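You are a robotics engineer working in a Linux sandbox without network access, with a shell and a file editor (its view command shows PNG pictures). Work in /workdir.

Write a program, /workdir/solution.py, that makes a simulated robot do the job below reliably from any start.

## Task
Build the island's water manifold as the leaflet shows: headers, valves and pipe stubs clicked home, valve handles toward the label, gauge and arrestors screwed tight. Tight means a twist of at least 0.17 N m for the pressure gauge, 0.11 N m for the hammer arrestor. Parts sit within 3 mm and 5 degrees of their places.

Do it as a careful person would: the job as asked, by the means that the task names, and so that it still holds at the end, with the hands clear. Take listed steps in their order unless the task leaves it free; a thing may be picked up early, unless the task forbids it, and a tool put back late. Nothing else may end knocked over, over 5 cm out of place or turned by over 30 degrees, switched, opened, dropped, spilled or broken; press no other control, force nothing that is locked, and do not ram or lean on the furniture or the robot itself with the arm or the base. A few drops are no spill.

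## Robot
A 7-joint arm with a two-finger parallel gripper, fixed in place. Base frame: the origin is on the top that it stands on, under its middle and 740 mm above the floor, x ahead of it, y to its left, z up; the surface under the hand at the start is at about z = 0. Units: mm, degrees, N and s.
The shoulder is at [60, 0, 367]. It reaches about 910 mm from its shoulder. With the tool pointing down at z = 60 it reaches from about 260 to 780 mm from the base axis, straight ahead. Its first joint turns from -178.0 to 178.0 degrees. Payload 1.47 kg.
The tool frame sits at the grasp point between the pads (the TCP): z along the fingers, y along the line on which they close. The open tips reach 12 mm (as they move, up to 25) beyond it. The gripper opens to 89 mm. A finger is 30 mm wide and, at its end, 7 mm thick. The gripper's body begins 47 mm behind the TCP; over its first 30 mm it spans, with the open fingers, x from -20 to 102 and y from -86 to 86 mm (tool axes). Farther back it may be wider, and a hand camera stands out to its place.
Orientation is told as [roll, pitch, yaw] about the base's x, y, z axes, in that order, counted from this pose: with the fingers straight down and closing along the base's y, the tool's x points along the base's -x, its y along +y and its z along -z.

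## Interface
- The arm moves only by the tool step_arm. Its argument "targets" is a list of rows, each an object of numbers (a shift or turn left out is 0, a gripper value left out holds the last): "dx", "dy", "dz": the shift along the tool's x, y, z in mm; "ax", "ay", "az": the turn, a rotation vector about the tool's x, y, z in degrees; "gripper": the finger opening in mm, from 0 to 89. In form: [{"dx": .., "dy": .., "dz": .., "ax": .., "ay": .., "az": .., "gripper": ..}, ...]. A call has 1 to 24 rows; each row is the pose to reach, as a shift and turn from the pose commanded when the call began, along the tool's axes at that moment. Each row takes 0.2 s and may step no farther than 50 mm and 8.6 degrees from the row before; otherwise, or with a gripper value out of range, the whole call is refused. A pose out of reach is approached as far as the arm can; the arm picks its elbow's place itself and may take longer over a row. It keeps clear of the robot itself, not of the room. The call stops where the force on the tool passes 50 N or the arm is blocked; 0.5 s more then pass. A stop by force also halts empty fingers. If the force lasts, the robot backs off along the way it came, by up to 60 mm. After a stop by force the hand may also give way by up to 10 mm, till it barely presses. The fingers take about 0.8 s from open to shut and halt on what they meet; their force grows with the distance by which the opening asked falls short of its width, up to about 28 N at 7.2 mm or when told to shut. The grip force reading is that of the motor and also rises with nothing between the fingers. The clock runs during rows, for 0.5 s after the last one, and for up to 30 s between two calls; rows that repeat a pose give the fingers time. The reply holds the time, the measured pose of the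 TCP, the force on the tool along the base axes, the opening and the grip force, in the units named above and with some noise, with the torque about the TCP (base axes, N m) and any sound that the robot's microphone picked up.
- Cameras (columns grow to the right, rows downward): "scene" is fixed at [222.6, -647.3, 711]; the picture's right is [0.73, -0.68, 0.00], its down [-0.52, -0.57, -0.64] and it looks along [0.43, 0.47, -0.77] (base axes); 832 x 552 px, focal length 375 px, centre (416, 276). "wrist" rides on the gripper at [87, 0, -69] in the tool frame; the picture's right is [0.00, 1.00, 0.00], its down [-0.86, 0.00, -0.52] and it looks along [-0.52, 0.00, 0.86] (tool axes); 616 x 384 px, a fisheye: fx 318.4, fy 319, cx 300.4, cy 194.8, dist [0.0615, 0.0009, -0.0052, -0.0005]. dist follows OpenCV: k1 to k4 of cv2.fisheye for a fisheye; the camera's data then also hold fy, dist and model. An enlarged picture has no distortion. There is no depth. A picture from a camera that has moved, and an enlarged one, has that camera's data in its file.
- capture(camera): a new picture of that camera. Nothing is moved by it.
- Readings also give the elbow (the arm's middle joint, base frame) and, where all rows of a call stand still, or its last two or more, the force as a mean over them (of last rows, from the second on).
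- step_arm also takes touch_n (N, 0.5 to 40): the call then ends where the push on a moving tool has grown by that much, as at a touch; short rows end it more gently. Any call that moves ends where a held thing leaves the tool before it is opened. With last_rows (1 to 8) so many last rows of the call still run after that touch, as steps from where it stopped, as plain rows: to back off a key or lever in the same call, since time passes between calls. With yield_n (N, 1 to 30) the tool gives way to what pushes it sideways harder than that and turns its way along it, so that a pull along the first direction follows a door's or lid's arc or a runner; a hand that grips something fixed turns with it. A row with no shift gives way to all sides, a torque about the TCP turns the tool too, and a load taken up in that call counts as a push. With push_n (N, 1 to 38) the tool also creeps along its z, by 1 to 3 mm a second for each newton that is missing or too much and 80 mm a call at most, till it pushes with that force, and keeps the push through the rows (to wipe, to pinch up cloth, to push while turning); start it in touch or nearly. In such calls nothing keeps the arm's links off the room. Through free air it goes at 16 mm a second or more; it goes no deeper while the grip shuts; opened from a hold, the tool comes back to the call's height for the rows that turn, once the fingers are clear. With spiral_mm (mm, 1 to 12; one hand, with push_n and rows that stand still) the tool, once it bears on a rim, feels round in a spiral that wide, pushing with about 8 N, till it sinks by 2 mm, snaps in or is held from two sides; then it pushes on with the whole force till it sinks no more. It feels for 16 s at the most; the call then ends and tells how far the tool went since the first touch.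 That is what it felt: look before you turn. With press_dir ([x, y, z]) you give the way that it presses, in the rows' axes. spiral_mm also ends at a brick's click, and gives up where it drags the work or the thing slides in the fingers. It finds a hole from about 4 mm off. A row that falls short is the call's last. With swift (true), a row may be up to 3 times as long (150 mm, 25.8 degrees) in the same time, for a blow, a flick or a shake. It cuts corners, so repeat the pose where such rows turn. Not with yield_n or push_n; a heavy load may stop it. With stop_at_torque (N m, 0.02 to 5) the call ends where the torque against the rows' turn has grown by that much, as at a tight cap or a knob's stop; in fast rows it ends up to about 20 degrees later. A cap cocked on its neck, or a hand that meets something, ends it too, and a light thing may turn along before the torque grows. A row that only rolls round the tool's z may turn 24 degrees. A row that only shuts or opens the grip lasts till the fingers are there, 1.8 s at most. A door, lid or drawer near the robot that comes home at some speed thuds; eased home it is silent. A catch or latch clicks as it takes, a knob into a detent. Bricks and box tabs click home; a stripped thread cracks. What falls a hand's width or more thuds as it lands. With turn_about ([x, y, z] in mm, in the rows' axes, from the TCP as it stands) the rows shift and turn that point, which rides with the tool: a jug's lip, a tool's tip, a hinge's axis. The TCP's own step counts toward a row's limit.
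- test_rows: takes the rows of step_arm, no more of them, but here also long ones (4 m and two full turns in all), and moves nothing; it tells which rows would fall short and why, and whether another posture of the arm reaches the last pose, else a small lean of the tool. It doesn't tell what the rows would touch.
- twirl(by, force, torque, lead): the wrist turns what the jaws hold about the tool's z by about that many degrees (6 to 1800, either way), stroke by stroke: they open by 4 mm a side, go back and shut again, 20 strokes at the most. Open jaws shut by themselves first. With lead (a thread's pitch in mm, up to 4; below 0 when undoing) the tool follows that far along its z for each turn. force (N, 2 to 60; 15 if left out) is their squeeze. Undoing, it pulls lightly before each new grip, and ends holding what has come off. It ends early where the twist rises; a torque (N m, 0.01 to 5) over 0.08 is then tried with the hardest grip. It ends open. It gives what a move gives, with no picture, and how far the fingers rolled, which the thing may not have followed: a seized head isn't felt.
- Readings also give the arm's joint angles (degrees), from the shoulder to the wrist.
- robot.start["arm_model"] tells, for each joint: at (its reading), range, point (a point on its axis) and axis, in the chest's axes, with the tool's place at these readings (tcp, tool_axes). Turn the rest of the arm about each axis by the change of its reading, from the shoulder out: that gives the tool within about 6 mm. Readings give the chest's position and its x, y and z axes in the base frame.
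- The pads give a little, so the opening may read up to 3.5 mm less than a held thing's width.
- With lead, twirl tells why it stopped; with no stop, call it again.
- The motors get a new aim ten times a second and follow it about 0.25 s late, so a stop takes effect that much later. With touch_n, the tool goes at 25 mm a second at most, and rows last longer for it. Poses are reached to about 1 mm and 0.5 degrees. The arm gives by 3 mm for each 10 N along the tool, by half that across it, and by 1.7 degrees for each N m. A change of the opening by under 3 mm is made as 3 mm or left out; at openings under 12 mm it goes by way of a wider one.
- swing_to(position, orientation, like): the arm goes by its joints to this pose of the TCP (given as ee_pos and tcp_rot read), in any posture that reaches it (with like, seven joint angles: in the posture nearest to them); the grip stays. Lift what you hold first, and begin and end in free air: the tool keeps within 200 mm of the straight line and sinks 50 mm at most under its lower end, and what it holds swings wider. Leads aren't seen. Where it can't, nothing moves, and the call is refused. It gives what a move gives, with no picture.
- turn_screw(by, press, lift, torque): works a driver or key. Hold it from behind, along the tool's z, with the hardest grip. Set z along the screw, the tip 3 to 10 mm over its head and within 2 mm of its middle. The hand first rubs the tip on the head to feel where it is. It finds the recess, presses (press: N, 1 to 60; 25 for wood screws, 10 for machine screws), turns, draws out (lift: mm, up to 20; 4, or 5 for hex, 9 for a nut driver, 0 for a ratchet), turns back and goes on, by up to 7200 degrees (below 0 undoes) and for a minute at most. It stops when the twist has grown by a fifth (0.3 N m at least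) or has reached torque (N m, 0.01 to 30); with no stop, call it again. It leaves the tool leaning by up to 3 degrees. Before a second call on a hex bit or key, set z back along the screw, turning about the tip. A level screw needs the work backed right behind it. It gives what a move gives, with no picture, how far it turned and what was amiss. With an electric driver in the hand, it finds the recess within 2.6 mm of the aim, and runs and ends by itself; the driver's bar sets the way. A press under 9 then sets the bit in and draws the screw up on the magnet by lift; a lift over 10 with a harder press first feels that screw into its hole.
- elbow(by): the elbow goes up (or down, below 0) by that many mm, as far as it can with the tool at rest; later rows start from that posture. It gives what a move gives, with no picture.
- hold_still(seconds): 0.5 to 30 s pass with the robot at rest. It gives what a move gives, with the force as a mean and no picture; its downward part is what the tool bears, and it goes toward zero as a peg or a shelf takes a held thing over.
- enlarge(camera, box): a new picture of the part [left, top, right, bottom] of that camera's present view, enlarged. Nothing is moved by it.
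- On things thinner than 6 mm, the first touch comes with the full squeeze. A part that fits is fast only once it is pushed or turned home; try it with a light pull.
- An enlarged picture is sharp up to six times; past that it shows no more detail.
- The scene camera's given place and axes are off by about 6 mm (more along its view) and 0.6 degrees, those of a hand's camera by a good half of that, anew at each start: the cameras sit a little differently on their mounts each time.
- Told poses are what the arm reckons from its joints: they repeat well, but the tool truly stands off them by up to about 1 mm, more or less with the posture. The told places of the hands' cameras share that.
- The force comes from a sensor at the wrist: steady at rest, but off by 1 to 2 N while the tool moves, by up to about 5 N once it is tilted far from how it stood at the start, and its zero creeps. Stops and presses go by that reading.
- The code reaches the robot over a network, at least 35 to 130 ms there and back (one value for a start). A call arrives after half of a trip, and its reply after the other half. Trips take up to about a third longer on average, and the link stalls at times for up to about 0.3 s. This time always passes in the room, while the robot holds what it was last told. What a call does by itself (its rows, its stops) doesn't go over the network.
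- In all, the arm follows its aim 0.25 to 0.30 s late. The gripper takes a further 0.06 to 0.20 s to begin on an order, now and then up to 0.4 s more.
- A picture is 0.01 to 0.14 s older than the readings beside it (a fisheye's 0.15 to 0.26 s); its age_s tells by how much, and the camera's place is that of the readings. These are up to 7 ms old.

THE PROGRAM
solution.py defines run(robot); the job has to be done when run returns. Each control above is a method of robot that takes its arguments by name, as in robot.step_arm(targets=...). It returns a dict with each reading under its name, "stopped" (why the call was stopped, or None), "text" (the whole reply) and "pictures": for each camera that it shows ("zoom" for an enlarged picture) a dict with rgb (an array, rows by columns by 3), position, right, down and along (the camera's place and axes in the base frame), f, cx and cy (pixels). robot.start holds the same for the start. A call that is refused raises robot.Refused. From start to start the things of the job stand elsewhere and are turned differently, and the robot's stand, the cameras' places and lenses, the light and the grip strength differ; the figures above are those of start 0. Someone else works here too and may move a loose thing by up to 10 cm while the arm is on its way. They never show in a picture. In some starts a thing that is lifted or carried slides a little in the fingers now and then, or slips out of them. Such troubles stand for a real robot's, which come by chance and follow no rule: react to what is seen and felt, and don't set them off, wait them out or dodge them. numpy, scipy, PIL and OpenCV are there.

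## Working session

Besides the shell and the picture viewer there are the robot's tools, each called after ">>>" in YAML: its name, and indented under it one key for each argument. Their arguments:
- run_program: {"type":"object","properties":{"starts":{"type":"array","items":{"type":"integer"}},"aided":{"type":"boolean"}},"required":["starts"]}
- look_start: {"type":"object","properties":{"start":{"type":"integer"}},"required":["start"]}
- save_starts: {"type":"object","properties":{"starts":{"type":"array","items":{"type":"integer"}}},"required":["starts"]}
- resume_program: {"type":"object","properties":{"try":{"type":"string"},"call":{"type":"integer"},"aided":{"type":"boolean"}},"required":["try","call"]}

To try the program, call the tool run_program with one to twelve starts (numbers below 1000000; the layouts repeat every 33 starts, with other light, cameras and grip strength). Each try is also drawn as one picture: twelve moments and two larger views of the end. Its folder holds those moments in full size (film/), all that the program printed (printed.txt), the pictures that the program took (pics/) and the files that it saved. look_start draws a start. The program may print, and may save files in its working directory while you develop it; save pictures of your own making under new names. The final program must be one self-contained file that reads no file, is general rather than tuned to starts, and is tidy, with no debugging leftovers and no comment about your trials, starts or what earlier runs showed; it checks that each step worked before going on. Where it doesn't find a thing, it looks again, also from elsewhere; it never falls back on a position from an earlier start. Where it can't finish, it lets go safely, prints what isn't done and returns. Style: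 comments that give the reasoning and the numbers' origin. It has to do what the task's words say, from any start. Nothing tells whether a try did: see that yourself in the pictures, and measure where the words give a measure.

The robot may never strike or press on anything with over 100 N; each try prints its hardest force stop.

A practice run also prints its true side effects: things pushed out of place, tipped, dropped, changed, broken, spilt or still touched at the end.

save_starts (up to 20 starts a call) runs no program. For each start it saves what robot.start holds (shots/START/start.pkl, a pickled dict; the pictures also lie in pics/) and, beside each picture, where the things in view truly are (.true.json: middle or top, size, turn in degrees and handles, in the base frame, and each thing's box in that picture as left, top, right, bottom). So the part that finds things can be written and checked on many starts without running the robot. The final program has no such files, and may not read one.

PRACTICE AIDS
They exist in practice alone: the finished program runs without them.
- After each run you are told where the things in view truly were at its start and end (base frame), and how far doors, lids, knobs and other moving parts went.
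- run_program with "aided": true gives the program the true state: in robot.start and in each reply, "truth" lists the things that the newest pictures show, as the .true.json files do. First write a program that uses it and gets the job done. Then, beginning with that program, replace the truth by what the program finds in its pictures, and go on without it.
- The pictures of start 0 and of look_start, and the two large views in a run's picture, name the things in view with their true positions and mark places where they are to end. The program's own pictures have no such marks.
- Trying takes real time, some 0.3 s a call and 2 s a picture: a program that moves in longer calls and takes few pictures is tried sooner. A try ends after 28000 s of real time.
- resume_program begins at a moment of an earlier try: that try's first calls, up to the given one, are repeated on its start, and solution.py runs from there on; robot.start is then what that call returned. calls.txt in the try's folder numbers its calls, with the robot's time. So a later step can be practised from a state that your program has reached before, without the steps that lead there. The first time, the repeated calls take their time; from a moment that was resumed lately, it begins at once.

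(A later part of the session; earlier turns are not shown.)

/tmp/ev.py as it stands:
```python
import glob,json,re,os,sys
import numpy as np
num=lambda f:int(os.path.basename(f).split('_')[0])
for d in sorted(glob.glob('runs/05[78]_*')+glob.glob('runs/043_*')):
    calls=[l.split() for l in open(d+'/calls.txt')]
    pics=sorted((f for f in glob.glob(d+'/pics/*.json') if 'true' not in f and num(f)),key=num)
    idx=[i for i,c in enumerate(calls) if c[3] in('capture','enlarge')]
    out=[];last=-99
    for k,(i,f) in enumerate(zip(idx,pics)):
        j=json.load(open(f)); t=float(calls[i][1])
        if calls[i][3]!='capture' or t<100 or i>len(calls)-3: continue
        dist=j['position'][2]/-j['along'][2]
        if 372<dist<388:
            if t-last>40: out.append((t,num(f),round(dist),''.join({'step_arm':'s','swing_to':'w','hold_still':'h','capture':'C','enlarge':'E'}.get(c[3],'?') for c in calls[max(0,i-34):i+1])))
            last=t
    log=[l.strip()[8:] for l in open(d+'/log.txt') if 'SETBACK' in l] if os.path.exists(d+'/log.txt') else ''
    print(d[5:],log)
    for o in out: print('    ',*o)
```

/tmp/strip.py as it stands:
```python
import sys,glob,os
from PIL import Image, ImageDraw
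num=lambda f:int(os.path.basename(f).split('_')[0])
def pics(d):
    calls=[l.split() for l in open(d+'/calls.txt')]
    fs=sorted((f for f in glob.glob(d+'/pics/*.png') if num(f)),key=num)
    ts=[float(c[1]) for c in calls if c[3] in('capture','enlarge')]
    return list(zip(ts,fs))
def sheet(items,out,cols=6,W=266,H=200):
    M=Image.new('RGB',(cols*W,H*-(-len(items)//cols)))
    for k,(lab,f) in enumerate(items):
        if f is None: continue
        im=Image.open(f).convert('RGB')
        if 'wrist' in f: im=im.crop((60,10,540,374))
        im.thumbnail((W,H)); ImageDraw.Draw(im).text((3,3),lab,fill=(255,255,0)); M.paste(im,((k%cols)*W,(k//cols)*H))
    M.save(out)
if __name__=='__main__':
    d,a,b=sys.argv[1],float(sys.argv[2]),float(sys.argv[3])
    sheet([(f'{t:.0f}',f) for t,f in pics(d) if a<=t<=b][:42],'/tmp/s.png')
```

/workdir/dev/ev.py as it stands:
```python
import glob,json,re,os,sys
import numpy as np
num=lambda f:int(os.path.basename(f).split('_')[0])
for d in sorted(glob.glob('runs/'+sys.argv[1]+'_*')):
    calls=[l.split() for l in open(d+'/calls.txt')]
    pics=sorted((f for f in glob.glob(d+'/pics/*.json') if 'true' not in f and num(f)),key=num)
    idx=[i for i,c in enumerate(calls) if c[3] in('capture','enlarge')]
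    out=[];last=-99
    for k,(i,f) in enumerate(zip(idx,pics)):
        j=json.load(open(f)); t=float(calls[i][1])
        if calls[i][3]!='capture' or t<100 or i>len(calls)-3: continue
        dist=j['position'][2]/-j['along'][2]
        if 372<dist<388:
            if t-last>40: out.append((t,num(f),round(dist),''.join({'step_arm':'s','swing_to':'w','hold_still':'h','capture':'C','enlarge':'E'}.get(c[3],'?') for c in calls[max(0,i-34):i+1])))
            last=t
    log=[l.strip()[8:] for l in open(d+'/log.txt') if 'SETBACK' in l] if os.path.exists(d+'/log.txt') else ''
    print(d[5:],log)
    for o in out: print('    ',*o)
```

>>> run_program:
  starts: [18437,104651,216803,318977,431209,527749,639593,748013,853357,967423]

```text
start 18437: the program ran to its end; ended at 1996 s after 1275 calls; force stops 1, the hardest at 50 N; side effects: none; picture: runs/086_start18437/film.png
truly, at the start (base frame, mm): cold header middle [278.0, 29.0, 31.0], turned 8.0 degrees; hot header middle [235.0, 135.0, 31.0], turned -3.0 degrees; hammer arrestor middle [517.0, 135.0, 13.0], turned 41.0 degrees; hammer arrestor middle [399.0, 275.0, 13.0], turned -19.0 degrees; pressure gauge middle [174.0, 292.0, 26.0], turned 2.0 degrees; blue valve middle [330.0, -431.0, 13.0], turned -115.0 degrees; blue valve middle [408.0, -337.0, 13.0], turned -20.0 degrees; blue valve middle [124.0, -355.0, 13.0], turned 161.0 degrees; red valve middle [462.0, -531.0, 13.0], turned 73.0 degrees; red valve middle [300.0, -739.0, 13.0], turned -6.0 degrees; blue pipe stub middle [254.0, -616.0, 48.0], turned -86.0 degrees; blue pipe stub middle [353.0, -609.0, 48.0], turned -86.0 degrees; blue pipe stub middle [453.0, -602.0, 48.0], turned -86.0 degrees; red pipe stub middle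 [303.0, -613.0, 48.0], turned -86.0 degrees; red pipe stub middle [403.0, -606.0, 48.0], turned -86.0 degrees; manifold leaflet middle [561.0, -246.0, 133.0], turned -92.0 degrees
truly, at the end (base frame, mm): cold header middle [215.0, -204.0, 52.0], turned -90.0 degrees; hot header middle [315.0, -240.0, 52.0], turned -90.0 degrees; hammer arrestor middle [215.0, -157.0, 109.0], turned 75.0 degrees; hammer arrestor middle [315.0, -157.0, 109.0], turned 17.0 degrees; pressure gauge middle [215.0, -87.0, 86.0], turned -90.0 degrees; blue valve middle [207.0, -275.0, 93.0], turned -89.0 degrees; blue valve middle [207.0, -335.0, 93.0], turned -92.0 degrees; blue valve middle [207.0, -215.0, 93.0], turned -91.0 degrees; red valve middle [307.0, -275.0, 93.0], turned -89.0 degrees; red valve middle [307.0, -335.0, 93.0], turned -88.0 degrees; blue pipe stub middle [215.0, -275.0, 143.0], turned 16.0 degrees; blue pipe stub middle [215.0, -335.0, 143.0], turned 67.0 degrees; blue pipe stub middle [215.0, -215.0, 143.0], turned 98.0 degrees; red pipe stub middle [315.0, -275.0, 143.0], turned 43.0 degrees; red pipe stub middle [314.0, -335.0, 143.0], turned 65.0 degrees; manifold leaflet middle [561.0, -246.0, 133.0], turned -92.0 degrees
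The manifold is built.

start 104651: the program ran to its end; ended at 2251 s after 1253 calls; force stops 1, the hardest at 50 N; side effects: none; picture: runs/086_start104651/film.png
truly, at the start (base frame, mm): cold header middle [278.0, 105.0, 31.0], turned -2.0 degrees; hot header middle [274.0, 175.0, 31.0], turned 4.0 degrees; hammer arrestor middle [435.0, 311.0, 13.0], turned -78.0 degrees; hammer arrestor middle [366.0, 358.0, 13.0], turned 9.0 degrees; pressure gauge middle [215.0, 352.0, 26.0], turned 104.0 degrees; blue valve middle [103.0, -321.0, 13.0], turned 108.0 degrees; blue valve middle [390.0, -286.0, 13.0], turned 170.0 degrees; blue valve middle [188.0, -429.0, 13.0], turned 20.0 degrees; red valve middle [86.0, -484.0, 13.0], turned 113.0 degrees; red valve middle [389.0, -395.0, 13.0], turned 132.0 degrees; blue pipe stub middle [228.0, -579.0, 48.0], turned -98.0 degrees; blue pipe stub middle [327.0, -593.0, 48.0], turned -98.0 degrees; blue pipe stub middle [426.0, -608.0, 48.0], turned -98.0 degrees; red pipe stub middle [277.0, -586.0, 48.0], turned -98.0 degrees; red pipe stub middle [376.0, -600.0, 48.0], turned -98.0 degrees; manifold leaflet middle [560.0, -92.0, 133.0], turned -93.0 degrees
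truly, at the end (base frame, mm): cold header middle [215.0, -154.0, 52.0], turned -90.0 degrees; hot header middle [315.0, -190.0, 52.0], turned -90.0 degrees; hammer arrestor middle [315.0, -107.0, 109.0], turned -96.0 degrees; hammer arrestor middle [215.0, -107.0, 109.0], turned 4.0 degrees; pressure gauge middle [215.0, -37.0, 86.0], turned 56.0 degrees; blue valve middle [207.0, -165.0, 93.0], turned -90.0 degrees; blue valve middle [207.0, -285.0, 93.0], turned -89.0 degrees; blue valve middle [207.0, -225.0, 93.0], turned -90.0 degrees; red valve middle [307.0, -225.0, 93.0], turned -91.0 degrees; red valve middle [307.0, -285.0, 93.0], turned -90.0 degrees; blue pipe stub middle [215.0, -225.0, 143.0], turned 18.0 degrees; blue pipe stub middle [215.0, -285.0, 143.0], turned 29.0 degrees; blue pipe stub middle [215.0, -165.0, 143.0], turned 59.0 degrees; red pipe stub middle [315.0, -225.0, 143.0], turned 43.0 degrees; red pipe stub middle [315.0, -285.0, 143.0], turned 79.0 degrees; manifold leaflet middle [560.0, -92.0, 133.0], turned -93.0 degrees
The manifold is built.

start 216803: the program ran to its end; ended at 1979 s after 1272 calls; force stops 0; side effects: none; picture: runs/086_start216803/film.png
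truly, at the start (base frame, mm): cold header middle [352.0, 97.0, 31.0], turned -2.0 degrees; hot header middle [257.0, 187.0, 31.0], turned 5.0 degrees; hammer arrestor middle [441.0, 283.0, 13.0], turned 175.0 degrees; hammer arrestor middle [148.0, 343.0, 13.0], turned -178.0 degrees; pressure gauge middle [453.0, 208.0, 26.0], turned 2.0 degrees; blue valve middle [613.0, -440.0, 13.0], turned -122.0 degrees; blue valve middle [310.0, -659.0, 13.0], turned 141.0 degrees; blue valve middle [101.0, -368.0, 13.0], turned -4.0 degrees; red valve middle [396.0, -308.0, 13.0], turned 33.0 degrees; red valve middle [482.0, -544.0, 13.0], turned -19.0 degrees; blue pipe stub middle [190.0, -533.0, 48.0], turned -81.0 degrees; blue pipe stub middle [289.0, -518.0, 48.0], turned -81.0 degrees; blue pipe stub middle [388.0, -503.0, 48.0], turned -81.0 degrees; red pipe stub middle [239.0, -525.0, 48.0], turned -81.0 degrees; red pipe stub middle [338.0, -511.0, 48.0], turned -81.0 degrees; manifold leaflet middle [553.0, -169.0, 133.0], turned -89.0 degrees
truly, at the end (base frame, mm): cold header middle [215.0, -154.0, 52.0], turned -90.0 degrees; hot header middle [315.0, -190.0, 52.0], turned -90.0 degrees; hammer arrestor middle [315.0, -107.0, 109.0], turned -48.0 degrees; hammer arrestor middle [215.0, -107.0, 109.0], turned -45.0 degrees; pressure gauge middle [215.0, -37.0, 86.0], turned -132.0 degrees; blue valve middle [207.0, -285.0, 93.0], turned -90.0 degrees; blue valve middle [207.0, -225.0, 93.0], turned -91.0 degrees; blue valve middle [207.0, -165.0, 93.0], turned -89.0 degrees; red valve middle [307.0, -285.0, 93.0], turned -89.0 degrees; red valve middle [307.0, -225.0, 93.0], turned -90.0 degrees; blue pipe stub middle [215.0, -165.0, 143.0], turned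 54.0 degrees; blue pipe stub middle [215.0, -225.0, 143.0], turned 175.0 degrees; blue pipe stub middle [215.0, -285.0, 143.0], turned 165.0 degrees; red pipe stub middle [315.0, -225.0, 143.0], turned -75.0 degrees; red pipe stub middle [315.0, -284.0, 143.0], turned -10.0 degrees; manifold leaflet middle [553.0, -169.0, 133.0], turned -89.0 degrees
The manifold is built.

start 318977: the program ran to its end; ended at 1993 s after 1234 calls; force stops 0; side effects: none; picture: runs/086_start318977/film.png
truly, at the start (base frame, mm): cold header middle [288.0, 113.0, 31.0], turned 5.0 degrees; hot header middle [276.0, 231.0, 31.0], turned -12.0 degrees; hammer arrestor middle [484.0, 244.0, 12.0], turned 49.0 degrees; hammer arrestor middle [479.0, 299.0, 13.0], turned -153.0 degrees; pressure gauge middle [326.0, 379.0, 26.0], turned -140.0 degrees; blue valve middle [340.0, -372.0, 13.0], turned 180.0 degrees; blue valve middle [473.0, -442.0, 13.0], turned 123.0 degrees; blue valve middle [312.0, -625.0, 13.0], turned 16.0 degrees; red valve middle [386.0, -450.0, 13.0], turned 103.0 degrees; red valve middle [93.0, -347.0, 13.0], turned 16.0 degrees; blue pipe stub middle [220.0, -525.0, 48.0], turned -90.0 degrees; blue pipe stub middle [320.0, -525.0, 48.0], turned -90.0 degrees; blue pipe stub middle [420.0, -525.0, 48.0], turned -90.0 degrees; red pipe stub middle [270.0, -525.0, 48.0], turned -90.0 degrees; red pipe stub middle [370.0, -525.0, 48.0], turned -90.0 degrees; manifold leaflet middle [554.0, -158.0, 133.0], turned -83.0 degrees
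truly, at the end (base frame, mm): cold header middle [215.0, -104.0, 52.0], turned -90.0 degrees; hot header middle [315.0, -140.0, 52.0], turned -90.0 degrees; hammer arrestor middle [215.0, -57.0, 109.0], turned -54.0 degrees; hammer arrestor middle [315.0, -57.0, 109.0], turned -49.0 degrees; pressure gauge middle [215.0, 13.0, 86.0], turned -100.0 degrees; blue valve middle [207.0, -115.0, 93.0], turned -92.0 degrees; blue valve middle [207.0, -175.0, 93.0], turned -88.0 degrees; blue valve middle [207.0, -235.0, 93.0], turned -91.0 degrees; red valve middle [307.0, -175.0, 93.0], turned -90.0 degrees; red valve middle [307.0, -235.0, 93.0], turned -90.0 degrees; blue pipe stub middle [215.0, -175.0, 144.0], turned 26.0 degrees; blue pipe stub middle [215.0, -235.0, 143.0], turned 16.0 degrees; blue pipe stub middle [215.0, -115.0, 143.0], turned 159.0 degrees; red pipe stub middle [315.0, -175.0, 143.0], turned 15.0 degrees; red pipe stub middle [315.0, -235.0, 143.0], turned 165.0 degrees; manifold leaflet middle [554.0, -158.0, 133.0], turned -83.0 degrees
The manifold is built.

start 431209: the program ran to its end; ended at 1897 s after 1228 calls; force stops 0; side effects: none; picture: runs/086_start431209/film.png
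truly, at the start (base frame, mm): cold header middle [241.0, 211.0, 31.0], turned 1.0 degrees; hot header middle [226.0, 310.0, 31.0], turned -12.0 degrees; hammer arrestor middle [205.0, 468.0, 12.0], turned 165.0 degrees; hammer arrestor middle [430.0, 397.0, 12.0], turned -20.0 degrees; pressure gauge middle [443.0, 463.0, 26.0], turned 114.0 degrees; blue valve middle [234.0, -593.0, 13.0], turned 54.0 degrees; blue valve middle [496.0, -524.0, 13.0], turned 146.0 degrees; blue valve middle [419.0, -146.0, 13.0], turned -153.0 degrees; red valve middle [176.0, -488.0, 13.0], turned 7.0 degrees; red valve middle [410.0, -383.0, 13.0], turned -51.0 degrees; blue pipe stub middle [106.0, -334.0, 48.0], turned -95.0 degrees; blue pipe stub middle [206.0, -342.0, 48.0], turned -95.0 degrees; blue pipe stub middle [305.0, -350.0, 48.0], turned -95.0 degrees; red pipe stub middle [156.0, -338.0, 48.0], turned -95.0 degrees; red pipe stub middle [256.0, -346.0, 48.0], turned -95.0 degrees; manifold leaflet middle [574.0, -70.0, 133.0], turned -90.0 degrees
truly, at the end (base frame, mm): cold header middle [215.0, -54.0, 52.0], turned -90.0 degrees; hot header middle [315.0, -90.0, 52.0], turned -90.0 degrees; hammer arrestor middle [315.0, -7.0, 109.0], turned -93.0 degrees; hammer arrestor middle [215.0, -7.0, 109.0], turned 76.0 degrees; pressure gauge middle [215.0, 63.0, 86.0], turned 164.0 degrees; blue valve middle [207.0, -65.0, 93.0], turned -91.0 degrees; blue valve middle [207.0, -186.0, 93.0], turned -87.0 degrees; blue valve middle [207.0, -125.0, 93.0], turned -88.0 degrees; red valve middle [307.0, -125.0, 93.0], turned -91.0 degrees; red valve middle [307.0, -185.0, 93.0], turned -91.0 degrees; blue pipe stub middle [215.0, -185.0, 143.0], turned 0.0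 degrees; blue pipe stub middle [215.0, -125.0, 143.0], turned -42.0 degrees; blue pipe stub middle [215.0, -65.0, 143.0], turned -122.0 degrees; red pipe stub middle [315.0, -185.0, 143.0], turned -85.0 degrees; red pipe stub middle [316.0, -126.0, 143.0], turned -54.0 degrees; manifold leaflet middle [574.0, -70.0, 133.0], turned -90.0 degrees
truly, parts that move: battery charger battery release key turns from 0 (shut) to 12 (open) degrees: -0 at the start, -0 to -0 on the way, -0 at the end
The manifold is built.

start 527749: the program ran to its end; ended at 2008 s after 1241 calls; force stops 0; side effects: none; picture: runs/086_start527749/film.png
truly, at the start (base frame, mm): cold header middle [322.0, 150.0, 31.0], turned 1.0 degrees; hot header middle [237.0, 220.0, 31.0], turned -6.0 degrees; hammer arrestor middle [260.0, 405.0, 13.0], turned -170.0 degrees; hammer arrestor middle [498.0, 320.0, 12.0], turned -80.0 degrees; pressure gauge middle [150.0, 336.0, 26.0], turned -101.0 degrees; blue valve middle [373.0, -616.0, 13.0], turned 34.0 degrees; blue valve middle [270.0, -384.0, 13.0], turned -118.0 degrees; blue valve middle [183.0, -422.0, 13.0], turned -95.0 degrees; red valve middle [524.0, -448.0, 13.0], turned -20.0 degrees; red valve middle [388.0, -386.0, 13.0], turned 97.0 degrees; blue pipe stub middle [156.0, -512.0, 48.0], turned -93.0 degrees; blue pipe stub middle [256.0, -517.0, 48.0], turned -93.0 degrees; blue pipe stub middle [356.0, -521.0, 48.0], turned -93.0 degrees; red pipe stub middle [206.0, -514.0, 48.0], turned -93.0 degrees; red pipe stub middle [306.0, -519.0, 48.0], turned -93.0 degrees; pipe holder middle [256.0, -517.0, 15.0], turned -93.0 degrees
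truly, at the end (base frame, mm): cold header middle [215.0, -104.0, 52.0], turned -90.0 degrees; hot header middle [315.0, -140.0, 52.0], turned -90.0 degrees; hammer arrestor middle [315.0, -57.0, 109.0], turned -25.0 degrees; hammer arrestor middle [215.0, -57.0, 109.0], turned 46.0 degrees; pressure gauge middle [215.0, 13.0, 86.0], turned 114.0 degrees; blue valve middle [207.0, -235.0, 93.0], turned -89.0 degrees; blue valve middle [207.0, -115.0, 93.0], turned -90.0 degrees; blue valve middle [207.0, -175.0, 93.0], turned -89.0 degrees; red valve middle [307.0, -235.0, 93.0], turned -91.0 degrees; red valve middle [307.0, -175.0, 93.0], turned -90.0 degrees; blue pipe stub middle [215.0, -115.0, 143.0], turned 27.0 degrees; blue pipe stub middle [215.0, -235.0, 143.0], turned 171.0 degrees; blue pipe stub middle [215.0, -175.0, 143.0], turned 35.0 degrees; red pipe stub middle [315.0, -235.0, 143.0], turned -114.0 degrees; red pipe stub middle [315.0, -175.0, 143.0], turned 163.0 degrees; manifold leaflet middle [574.0, -120.0, 133.0], turned -90.0 degrees
The manifold is built.

start 639593: the program ran to its end; ended at 2343 s after 1421 calls; force stops 0; side effects: none; picture: runs/086_start639593/film.png
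truly, at the start (base frame, mm): cold header middle [450.0, 31.0, 31.0], turned -179.0 degrees; hot header middle [466.0, 130.0, 20.0], turned -178.0 degrees; hammer arrestor middle [489.0, 189.0, 13.0], turned -51.0 degrees; hammer arrestor middle [310.0, 182.0, 13.0], turned 169.0 degrees; pressure gauge middle [379.0, 286.0, 26.0], turned 172.0 degrees; blue valve middle [246.0, -477.0, 13.0], turned 177.0 degrees; blue valve middle [392.0, -377.0, 13.0], turned 60.0 degrees; blue valve middle [117.0, -650.0, 13.0], turned -51.0 degrees; red valve middle [373.0, -727.0, 13.0], turned -117.0 degrees; red valve middle [475.0, -491.0, 13.0], turned -87.0 degrees; blue pipe stub middle [309.0, -626.0, 48.0], turned -86.0 degrees; blue pipe stub middle [409.0, -619.0, 48.0], turned -86.0 degrees; blue pipe stub middle [509.0, -613.0, 48.0], turned -86.0 degrees; red pipe stub middle [359.0, -623.0, 48.0], turned -86.0 degrees; red pipe stub middle [459.0, -616.0, 48.0], turned -86.0 degrees; manifold leaflet middle [574.0, -220.0, 133.0], turned -90.0 degrees
truly, at the end (base frame, mm): cold header middle [215.0, -204.0, 52.0], turned -90.0 degrees; hot header middle [315.0, -240.0, 52.0], turned -90.0 degrees; hammer arrestor middle [215.0, -157.0, 109.0], turned 71.0 degrees; hammer arrestor middle [315.0, -157.0, 109.0], turned -103.0 degrees; pressure gauge middle [215.0, -87.0, 86.0], turned 149.0 degrees; blue valve middle [207.0, -275.0, 93.0], turned -88.0 degrees; blue valve middle [207.0, -335.0, 93.0], turned -89.0 degrees; blue valve middle [207.0, -215.0, 93.0], turned -90.0 degrees; red valve middle [307.0, -275.0, 93.0], turned -90.0 degrees; red valve middle [307.0, -335.0, 93.0], turned -90.0 degrees; blue pipe stub middle [215.0, -275.0, 143.0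], turned 31.0 degrees; blue pipe stub middle [215.0, -334.0, 143.0], turned 105.0 degrees; blue pipe stub middle [215.0, -215.0, 143.0], turned 135.0 degrees; red pipe stub middle [315.0, -335.0, 143.0], turned 62.0 degrees; red pipe stub middle [315.0, -275.0, 143.0], turned 126.0 degrees; manifold leaflet middle [574.0, -220.0, 133.0], turned -90.0 degrees
The manifold is built.

start 748013: the program ran to its end; ended at 1940 s after 1227 calls; force stops 0; side effects: none; picture: runs/086_start748013/film.png
truly, at the start (base frame, mm): cold header middle [258.0, 241.0, 31.0], turned 0.0 degrees; hot header middle [201.0, 374.0, 31.0], turned 14.0 degrees; hammer arrestor middle [404.0, 282.0, 13.0], turned -141.0 degrees; hammer arrestor middle [469.0, 514.0, 13.0], turned -95.0 degrees; pressure gauge middle [250.0, 549.0, 26.0], turned 127.0 degrees; blue valve middle [417.0, -168.0, 13.0], turned 42.0 degrees; blue valve middle [55.0, -231.0, 13.0], turned -93.0 degrees; blue valve middle [250.0, -210.0, 13.0], turned -168.0 degrees; red valve middle [94.0, -323.0, 13.0], turned 120.0 degrees; red valve middle [423.0, -53.0, 13.0], turned 1.0 degrees; blue pipe stub middle [244.0, -367.0, 48.0], turned -95.0 degrees; blue pipe stub middle [343.0, -376.0, 48.0], turned -95.0 degrees; blue pipe stub middle [443.0, -385.0, 48.0], turned -95.0 degrees; red pipe stub middle [294.0, -371.0, 48.0], turned -95.0 degrees; red pipe stub middle [393.0, -381.0, 48.0], turned -95.0 degrees; manifold leaflet middle [576.0, 22.0, 133.0], turned -90.0 degrees
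truly, at the end (base frame, mm): cold header middle [215.0, 46.0, 52.0], turned -90.0 degrees; hot header middle [315.0, 10.0, 52.0], turned -90.0 degrees; hammer arrestor middle [215.0, 93.0, 109.0], turned -13.0 degrees; hammer arrestor middle [315.0, 93.0, 109.0], turned 57.0 degrees; pressure gauge middle [215.0, 163.0, 86.0], turned -80.0 degrees; blue valve middle [207.0, -85.0, 93.0], turned -89.0 degrees; blue valve middle [207.0, 35.0, 93.0], turned -90.0 degrees; blue valve middle [207.0, -25.0, 93.0], turned -91.0 degrees; red valve middle [307.0, -25.0, 93.0], turned -89.0 degrees; red valve middle [308.0, -85.0, 93.0], turned -90.0 degrees; blue pipe stub middle [214.0, -25.0, 143.0], turned 7.0 degrees; blue pipe stub middle [215.0, -85.0, 143.0], turned -12.0 degrees; blue pipe stub middle [215.0, 35.0, 143.0], turned -101.0 degrees; red pipe stub middle [316.0, -85.0, 143.0], turned -55.0 degrees; red pipe stub middle [315.0, -25.0, 143.0], turned -129.0 degrees; manifold leaflet middle [576.0, 22.0, 133.0], turned -90.0 degrees
The manifold is built.

start 853357: the program ran to its end; ended at 2115 s after 1331 calls; force stops 0; side effects: none; picture: runs/086_start853357/film.png
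truly, at the start (base frame, mm): cold header middle [302.0, 179.0, 31.0], turned -4.0 degrees; hot header middle [546.0, 292.0, 20.0], turned 102.0 degrees; hammer arrestor middle [431.0, 82.0, 12.0], turned 143.0 degrees; hammer arrestor middle [379.0, 265.0, 13.0], turned -109.0 degrees; pressure gauge middle [333.0, 448.0, 26.0], turned -106.0 degrees; blue valve middle [270.0, -277.0, 13.0], turned 71.0 degrees; blue valve middle [128.0, -246.0, 13.0], turned -88.0 degrees; blue valve middle [211.0, -577.0, 13.0], turned 145.0 degrees; red valve middle [409.0, -212.0, 13.0], turned -162.0 degrees; red valve middle [536.0, -544.0, 13.0], turned 160.0 degrees; blue pipe stub middle [245.0, -454.0, 48.0], turned -93.0 degrees; blue pipe stub middle [345.0, -459.0, 48.0], turned -93.0 degrees; blue pipe stub middle [445.0, -463.0, 48.0], turned -93.0 degrees; red pipe stub middle [295.0, -456.0, 48.0], turned -93.0 degrees; red pipe stub middle [395.0, -461.0, 48.0], turned -93.0 degrees; pipe holder middle [345.0, -459.0, 15.0], turned -93.0 degrees
truly, at the end (base frame, mm): cold header middle [215.0, -54.0, 52.0], turned -90.0 degrees; hot header middle [315.0, -90.0, 52.0], turned -90.0 degrees; hammer arrestor middle [315.0, -7.0, 109.0], turned -33.0 degrees; hammer arrestor middle [215.0, -7.0, 109.0], turned 21.0 degrees; pressure gauge middle [215.0, 63.0, 86.0], turned -81.0 degrees; blue valve middle [207.0, -125.0, 93.0], turned -90.0 degrees; blue valve middle [208.0, -185.0, 93.0], turned -90.0 degrees; blue valve middle [207.0, -65.0, 93.0], turned -91.0 degrees; red valve middle [307.0, -125.0, 93.0], turned -90.0 degrees; red valve middle [307.0, -185.0, 93.0], turned -90.0 degrees; blue pipe stub middle [216.0, -184.0, 143.0], turned -158.0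 degrees; blue pipe stub middle [215.0, -125.0, 143.0], turned -152.0 degrees; blue pipe stub middle [215.0, -65.0, 143.0], turned -170.0 degrees; red pipe stub middle [315.0, -125.0, 143.0], turned 34.0 degrees; red pipe stub middle [315.0, -185.0, 143.0], turned -140.0 degrees; manifold leaflet middle [574.0, -70.0, 133.0], turned -90.0 degrees
The manifold is built.

start 967423: the program ran to its end; ended at 2243 s after 1434 calls; force stops 1, the hardest at 50 N; side effects: none; picture: runs/086_start967423/film.png
truly, at the start (base frame, mm): cold header middle [281.0, 64.0, 31.0], turned 4.0 degrees; hot header middle [264.0, 168.0, 31.0], turned 4.0 degrees; hammer arrestor middle [322.0, 306.0, 13.0], turned -94.0 degrees; hammer arrestor middle [206.0, 349.0, 13.0], turned -94.0 degrees; pressure gauge middle [470.0, 261.0, 26.0], turned 119.0 degrees; blue valve middle [593.0, -448.0, 13.0], turned -102.0 degrees; blue valve middle [237.0, -602.0, 13.0], turned -144.0 degrees; blue valve middle [184.0, -367.0, 13.0], turned -76.0 degrees; red valve middle [404.0, -325.0, 13.0], turned 145.0 degrees; red valve middle [406.0, -205.0, 13.0], turned 131.0 degrees; blue pipe stub middle [210.0, -522.0, 48.0], turned -88.0 degrees; blue pipe stub middle [310.0, -518.0, 48.0], turned -88.0 degrees; blue pipe stub middle [409.0, -514.0, 48.0], turned -88.0 degrees; red pipe stub middle [260.0, -520.0, 48.0], turned -88.0 degrees; red pipe stub middle [359.0, -516.0, 48.0], turned -88.0 degrees; manifold leaflet middle [579.0, -174.0, 133.0], turned -91.0 degrees
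truly, at the end (base frame, mm): cold header middle [215.0, -154.0, 52.0], turned -90.0 degrees; hot header middle [315.0, -190.0, 52.0], turned -90.0 degrees; hammer arrestor middle [215.0, -107.0, 109.0], turned 149.0 degrees; hammer arrestor middle [315.0, -107.0, 109.0], turned -91.0 degrees; pressure gauge middle [215.0, -37.0, 86.0], turned 149.0 degrees; blue valve middle [207.0, -285.0, 93.0], turned -89.0 degrees; blue valve middle [207.0, -225.0, 93.0], turned -91.0 degrees; blue valve middle [207.0, -165.0, 93.0], turned -90.0 degrees; red valve middle [307.0, -225.0, 93.0], turned -90.0 degrees; red valve middle [307.0, -285.0, 93.0], turned -90.0 degrees; blue pipe stub middle [215.0, -166.0, 143.0], turned 37.0 degrees; blue pipe stub middle [215.0, -225.0, 143.0], turned 23.0 degrees; blue pipe stub middle [215.0, -285.0, 143.0], turned 141.0 degrees; red pipe stub middle [315.0, -285.0, 143.0], turned 158.0 degrees; red pipe stub middle [315.0, -225.0, 143.0], turned -180.0 degrees; manifold leaflet middle [579.0, -174.0, 133.0], turned -91.0 degrees
The manifold is built.
```

```bash
cd /workdir && md5sum solution.py dev/final_v7.py runs/086_start18437/solution.py; ls RESUME 2>&1; python3 dev/lint.py; grep -n -i "open(\|pickle\|DBG\|truth\|aided" solution.py
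cat > /tmp/mont.py <<'E'
import sys,glob
from PIL import Image, ImageDraw
run=sys.argv[1]
fs=sorted(glob.glob(f'runs/{run}_start*/film.png'), key=lambda f:int(f.split('start')[1].split('/')[0]))
W,H=640,400
M=Image.new('RGB',(W*3,H*-(-len(fs)//3)))
for i,f in enumerate(fs):
    im=Image.open(f).convert('RGB').crop((640,600,1280,1000))
    ImageDraw.Draw(im).text((5,385),f.split('/')[1],fill=(255,255,0))
    M.paste(im,((i%3)*W,(i//3)*H))
M.save('/tmp/m.png')
E
python3 /tmp/mont.py 086; python3 dev/ev.py 086
```

```text
b618a8fc0fab6e8953f85f88136b66df  solution.py
b618a8fc0fab6e8953f85f88136b66df  dev/final_v7.py
b618a8fc0fab6e8953f85f88136b66df  runs/086_start18437/solution.py
ls: cannot access 'RESUME': No such file or directory
undefined set()
086_start104651 
086_start18437 
086_start216803 
086_start318977 
086_start431209 
086_start527749 
     126.2 75 380 whEwwwhEwwwwwhEwwhEwhCswwwwwhEswshC
     1202.5 789 380 ssswshCswhEsssssswsswshEwhEwwwhEwhC
086_start639593 
     186.5 127 380 shEhEEshsssssssssssswwshEwwhEwhCwhC
     822.1 515 381 sshssssssswwwwshCswwwhEsssssswwwshC
     1128.4 715 380 hCswwwwhEsssssssswwshEwwhEwwwhEwwhC
086_start748013 
086_start853357 
086_start967423 
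     746.6 483 380 sssswwwshCswwwsshsssssssswwwshCswhC
```

View /tmp/m.png

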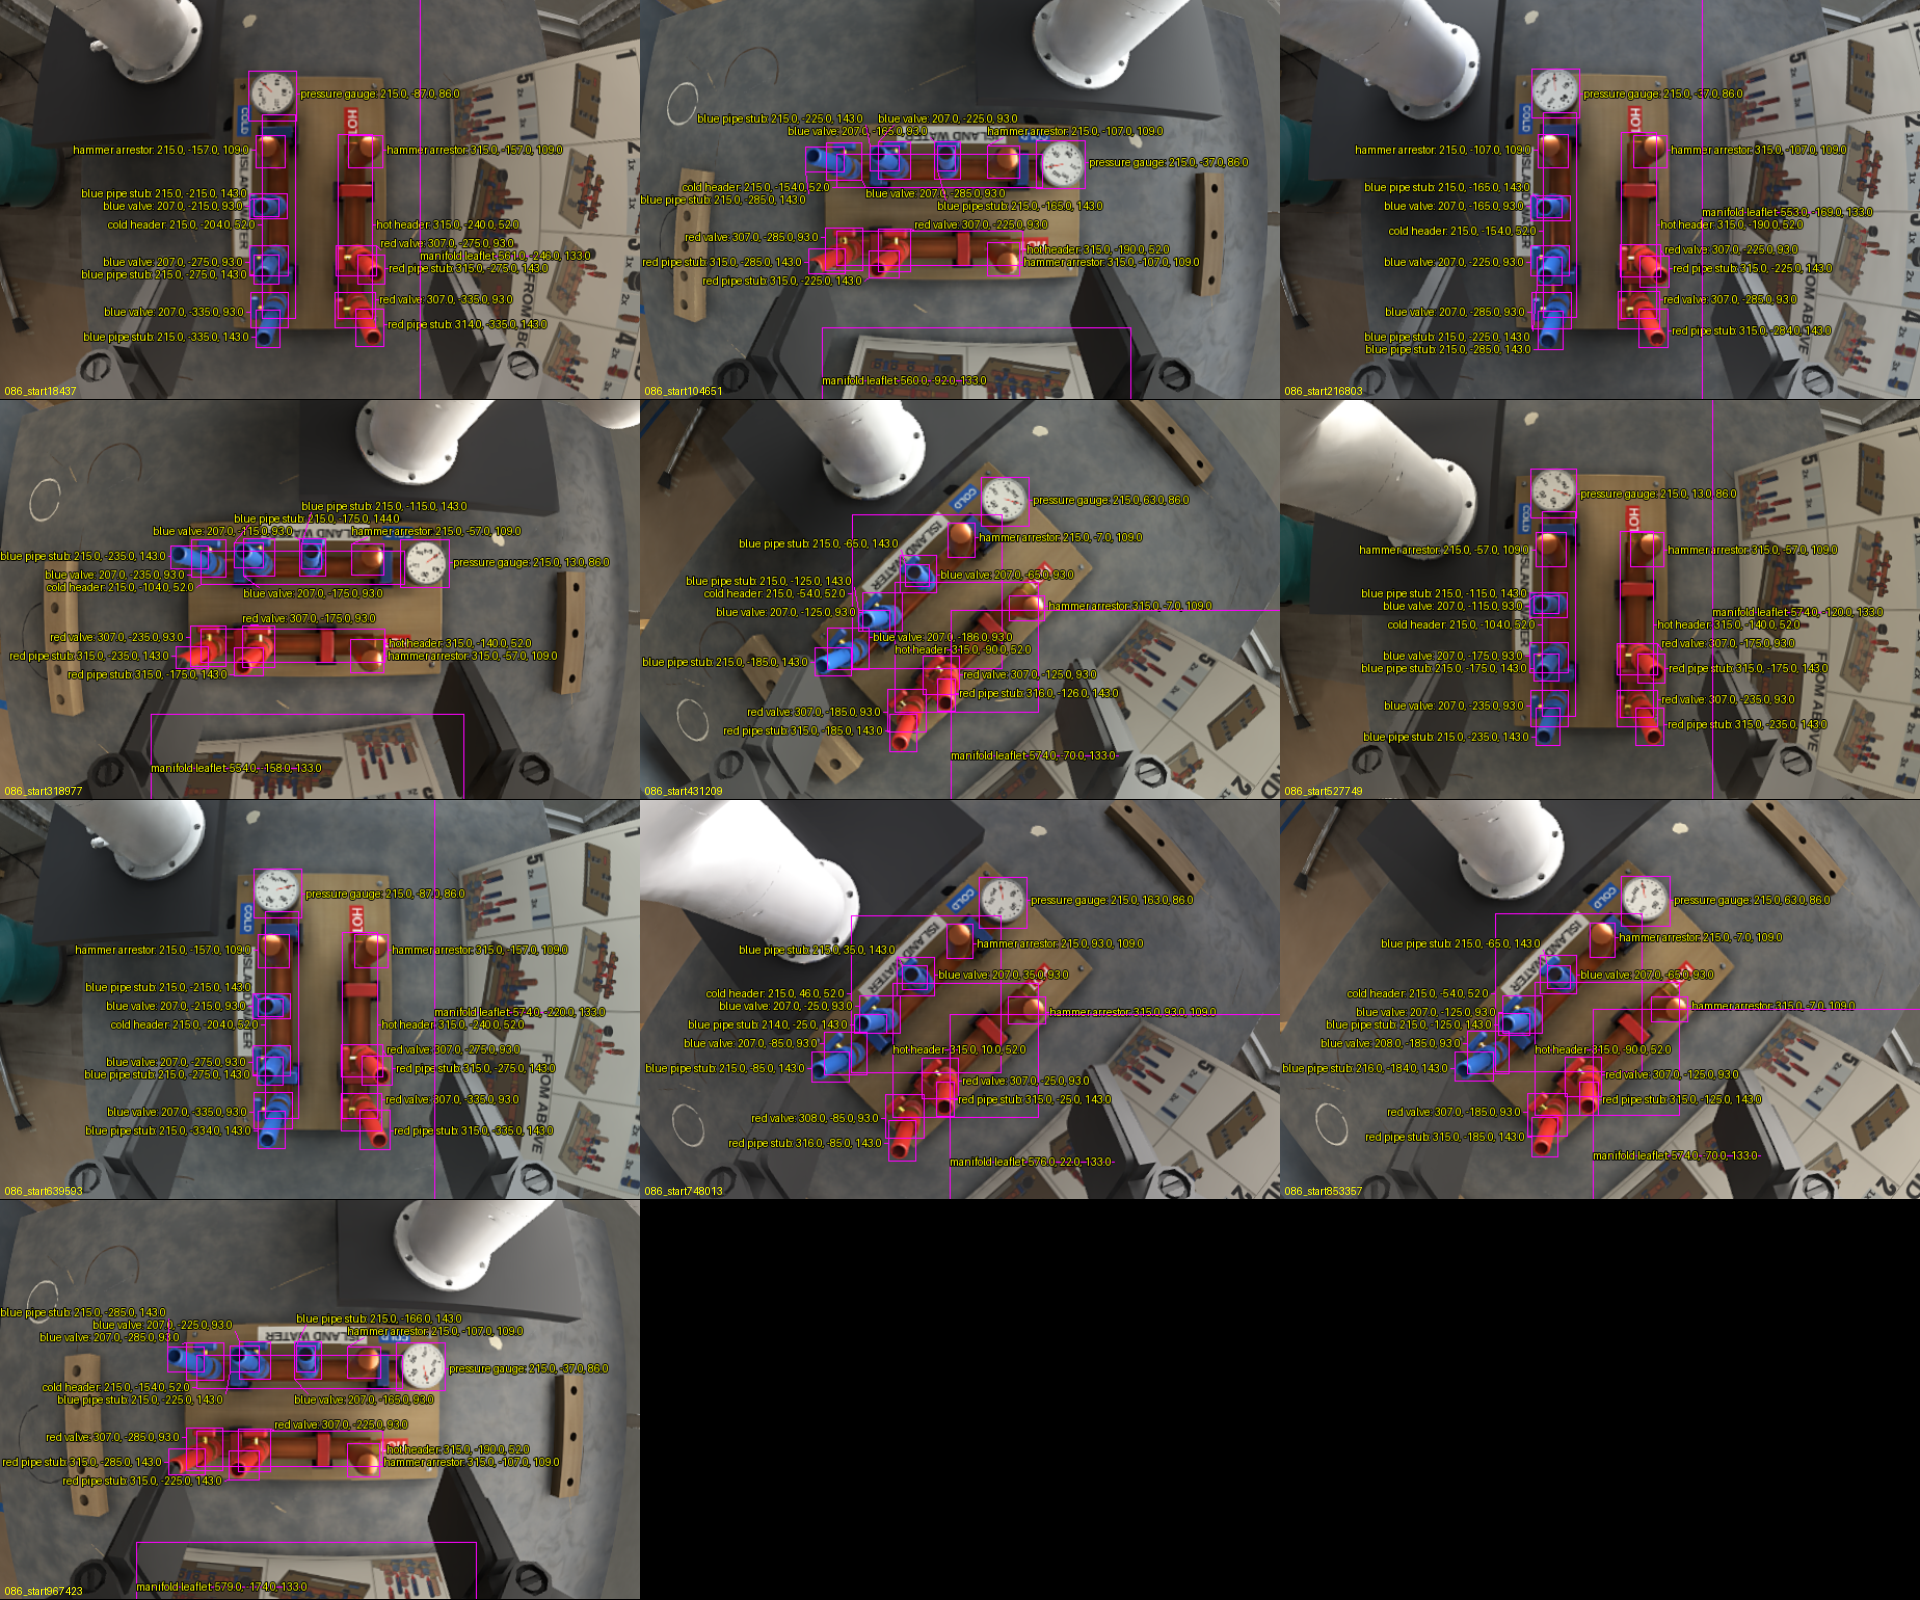

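```bash
cd /workdir && md5sum solution.py dev/final_v7.py && wc -l solution.py && cat dev/events.py && dev/py dev/ev.py 086; dev/py dev/events.py 086 527749:126 527749:1202 639593:186 639593:822 639593:1128 967423:747; ls -la /tmp/s.png
```

```text
b618a8fc0fab6e8953f85f88136b66df  solution.py
b618a8fc0fab6e8953f85f88136b66df  dev/final_v7.py
2823 solution.py
import sys
from strip import *
items=[]
for a in sys.argv[2:]:
    s,t=a.split(':'); t=float(t); P=pics(glob.glob(f'/workdir/runs/{sys.argv[1]}_start{s}')[0]); k=min(range(len(P)),key=lambda i:abs(P[i][0]-t))
    items+=[(f'{s} {P[i][0]:.0f}',P[i][1]) for i in range(k-5,k+3)]
sheet(items,'/tmp/s.png',8,240,182)
086_start104651 
086_start18437 
086_start216803 
086_start318977 
086_start431209 
086_start527749 
     126.2 75 380 whEwwwhEwwwwwhEwwhEwhCswwwwwhEswshC
     1202.5 789 380 ssswshCswhEsssssswsswshEwhEwwwhEwhC
086_start639593 
     186.5 127 380 shEhEEshsssssssssssswwshEwwhEwhCwhC
     822.1 515 381 sshssssssswwwwshCswwwhEsssssswwwshC
     1128.4 715 380 hCswwwwhEsssssssswwshEwwhEwwwhEwwhC
086_start748013 
086_start853357 
086_start967423 
     746.6 483 380 sssswwwshCswwwsshsssssssswwwshCswhC
-rw-r--r-- 1 agent agent 2612959 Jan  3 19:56 /tmp/s.png
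```

View /tmp/s.png

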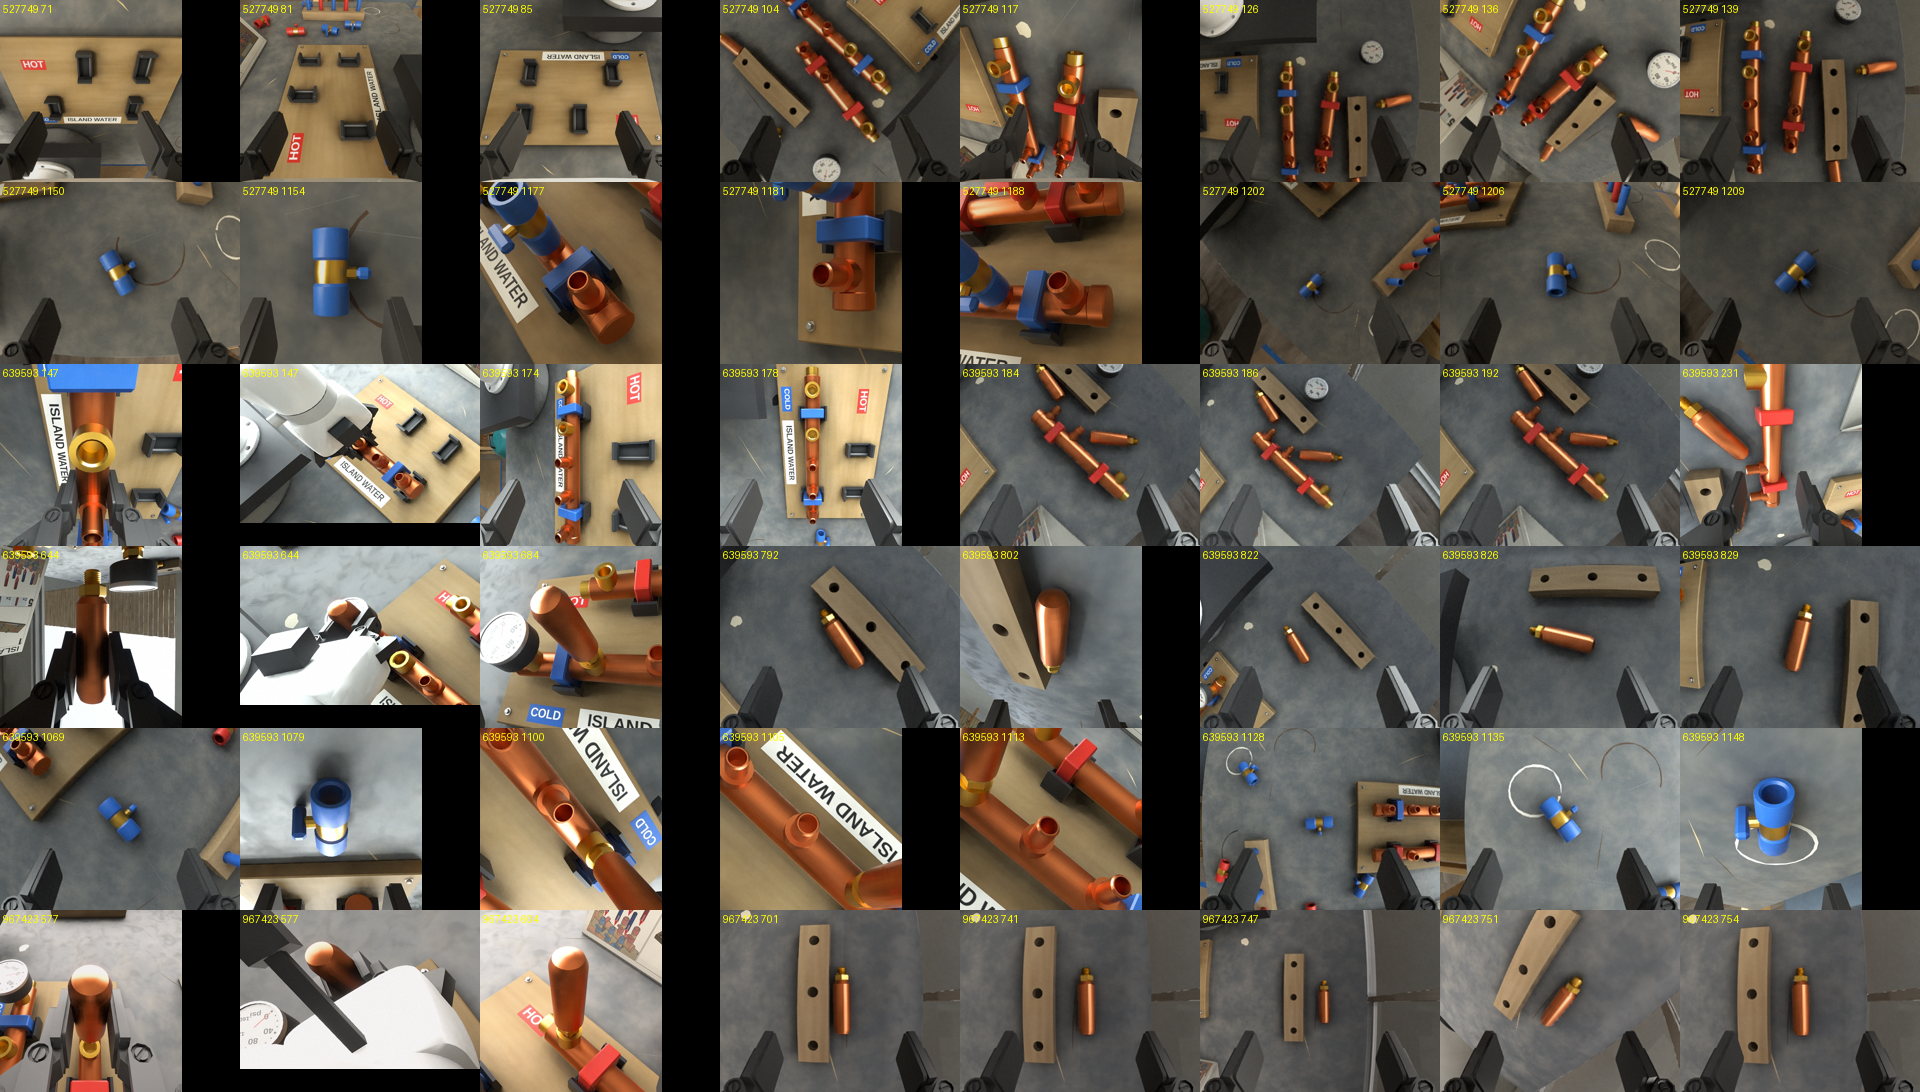

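```bash
cd /workdir && for d in runs/086_*; do echo "== $d"; ls $d | tr '\n' ' '; echo; cat $d/printed.txt | tail -8; done
```

```text
== runs/086_start104651
calls.txt film film.png pics printed.txt solution.py 
The manifold is built.
== runs/086_start18437
calls.txt film film.png pics printed.txt solution.py 
The manifold is built.
== runs/086_start216803
calls.txt film film.png pics printed.txt solution.py 
The manifold is built.
== runs/086_start318977
calls.txt film film.png pics printed.txt solution.py 
The manifold is built.
== runs/086_start431209
calls.txt film film.png pics printed.txt solution.py 
The manifold is built.
== runs/086_start527749
calls.txt film film.png pics printed.txt solution.py 
The manifold is built.
== runs/086_start639593
calls.txt film film.png pics printed.txt solution.py 
The manifold is built.
== runs/086_start748013
calls.txt film film.png pics printed.txt solution.py 
The manifold is built.
== runs/086_start853357
calls.txt film film.png pics printed.txt solution.py 
The manifold is built.
== runs/086_start967423
calls.txt film film.png pics printed.txt solution.py 
The manifold is built.
```

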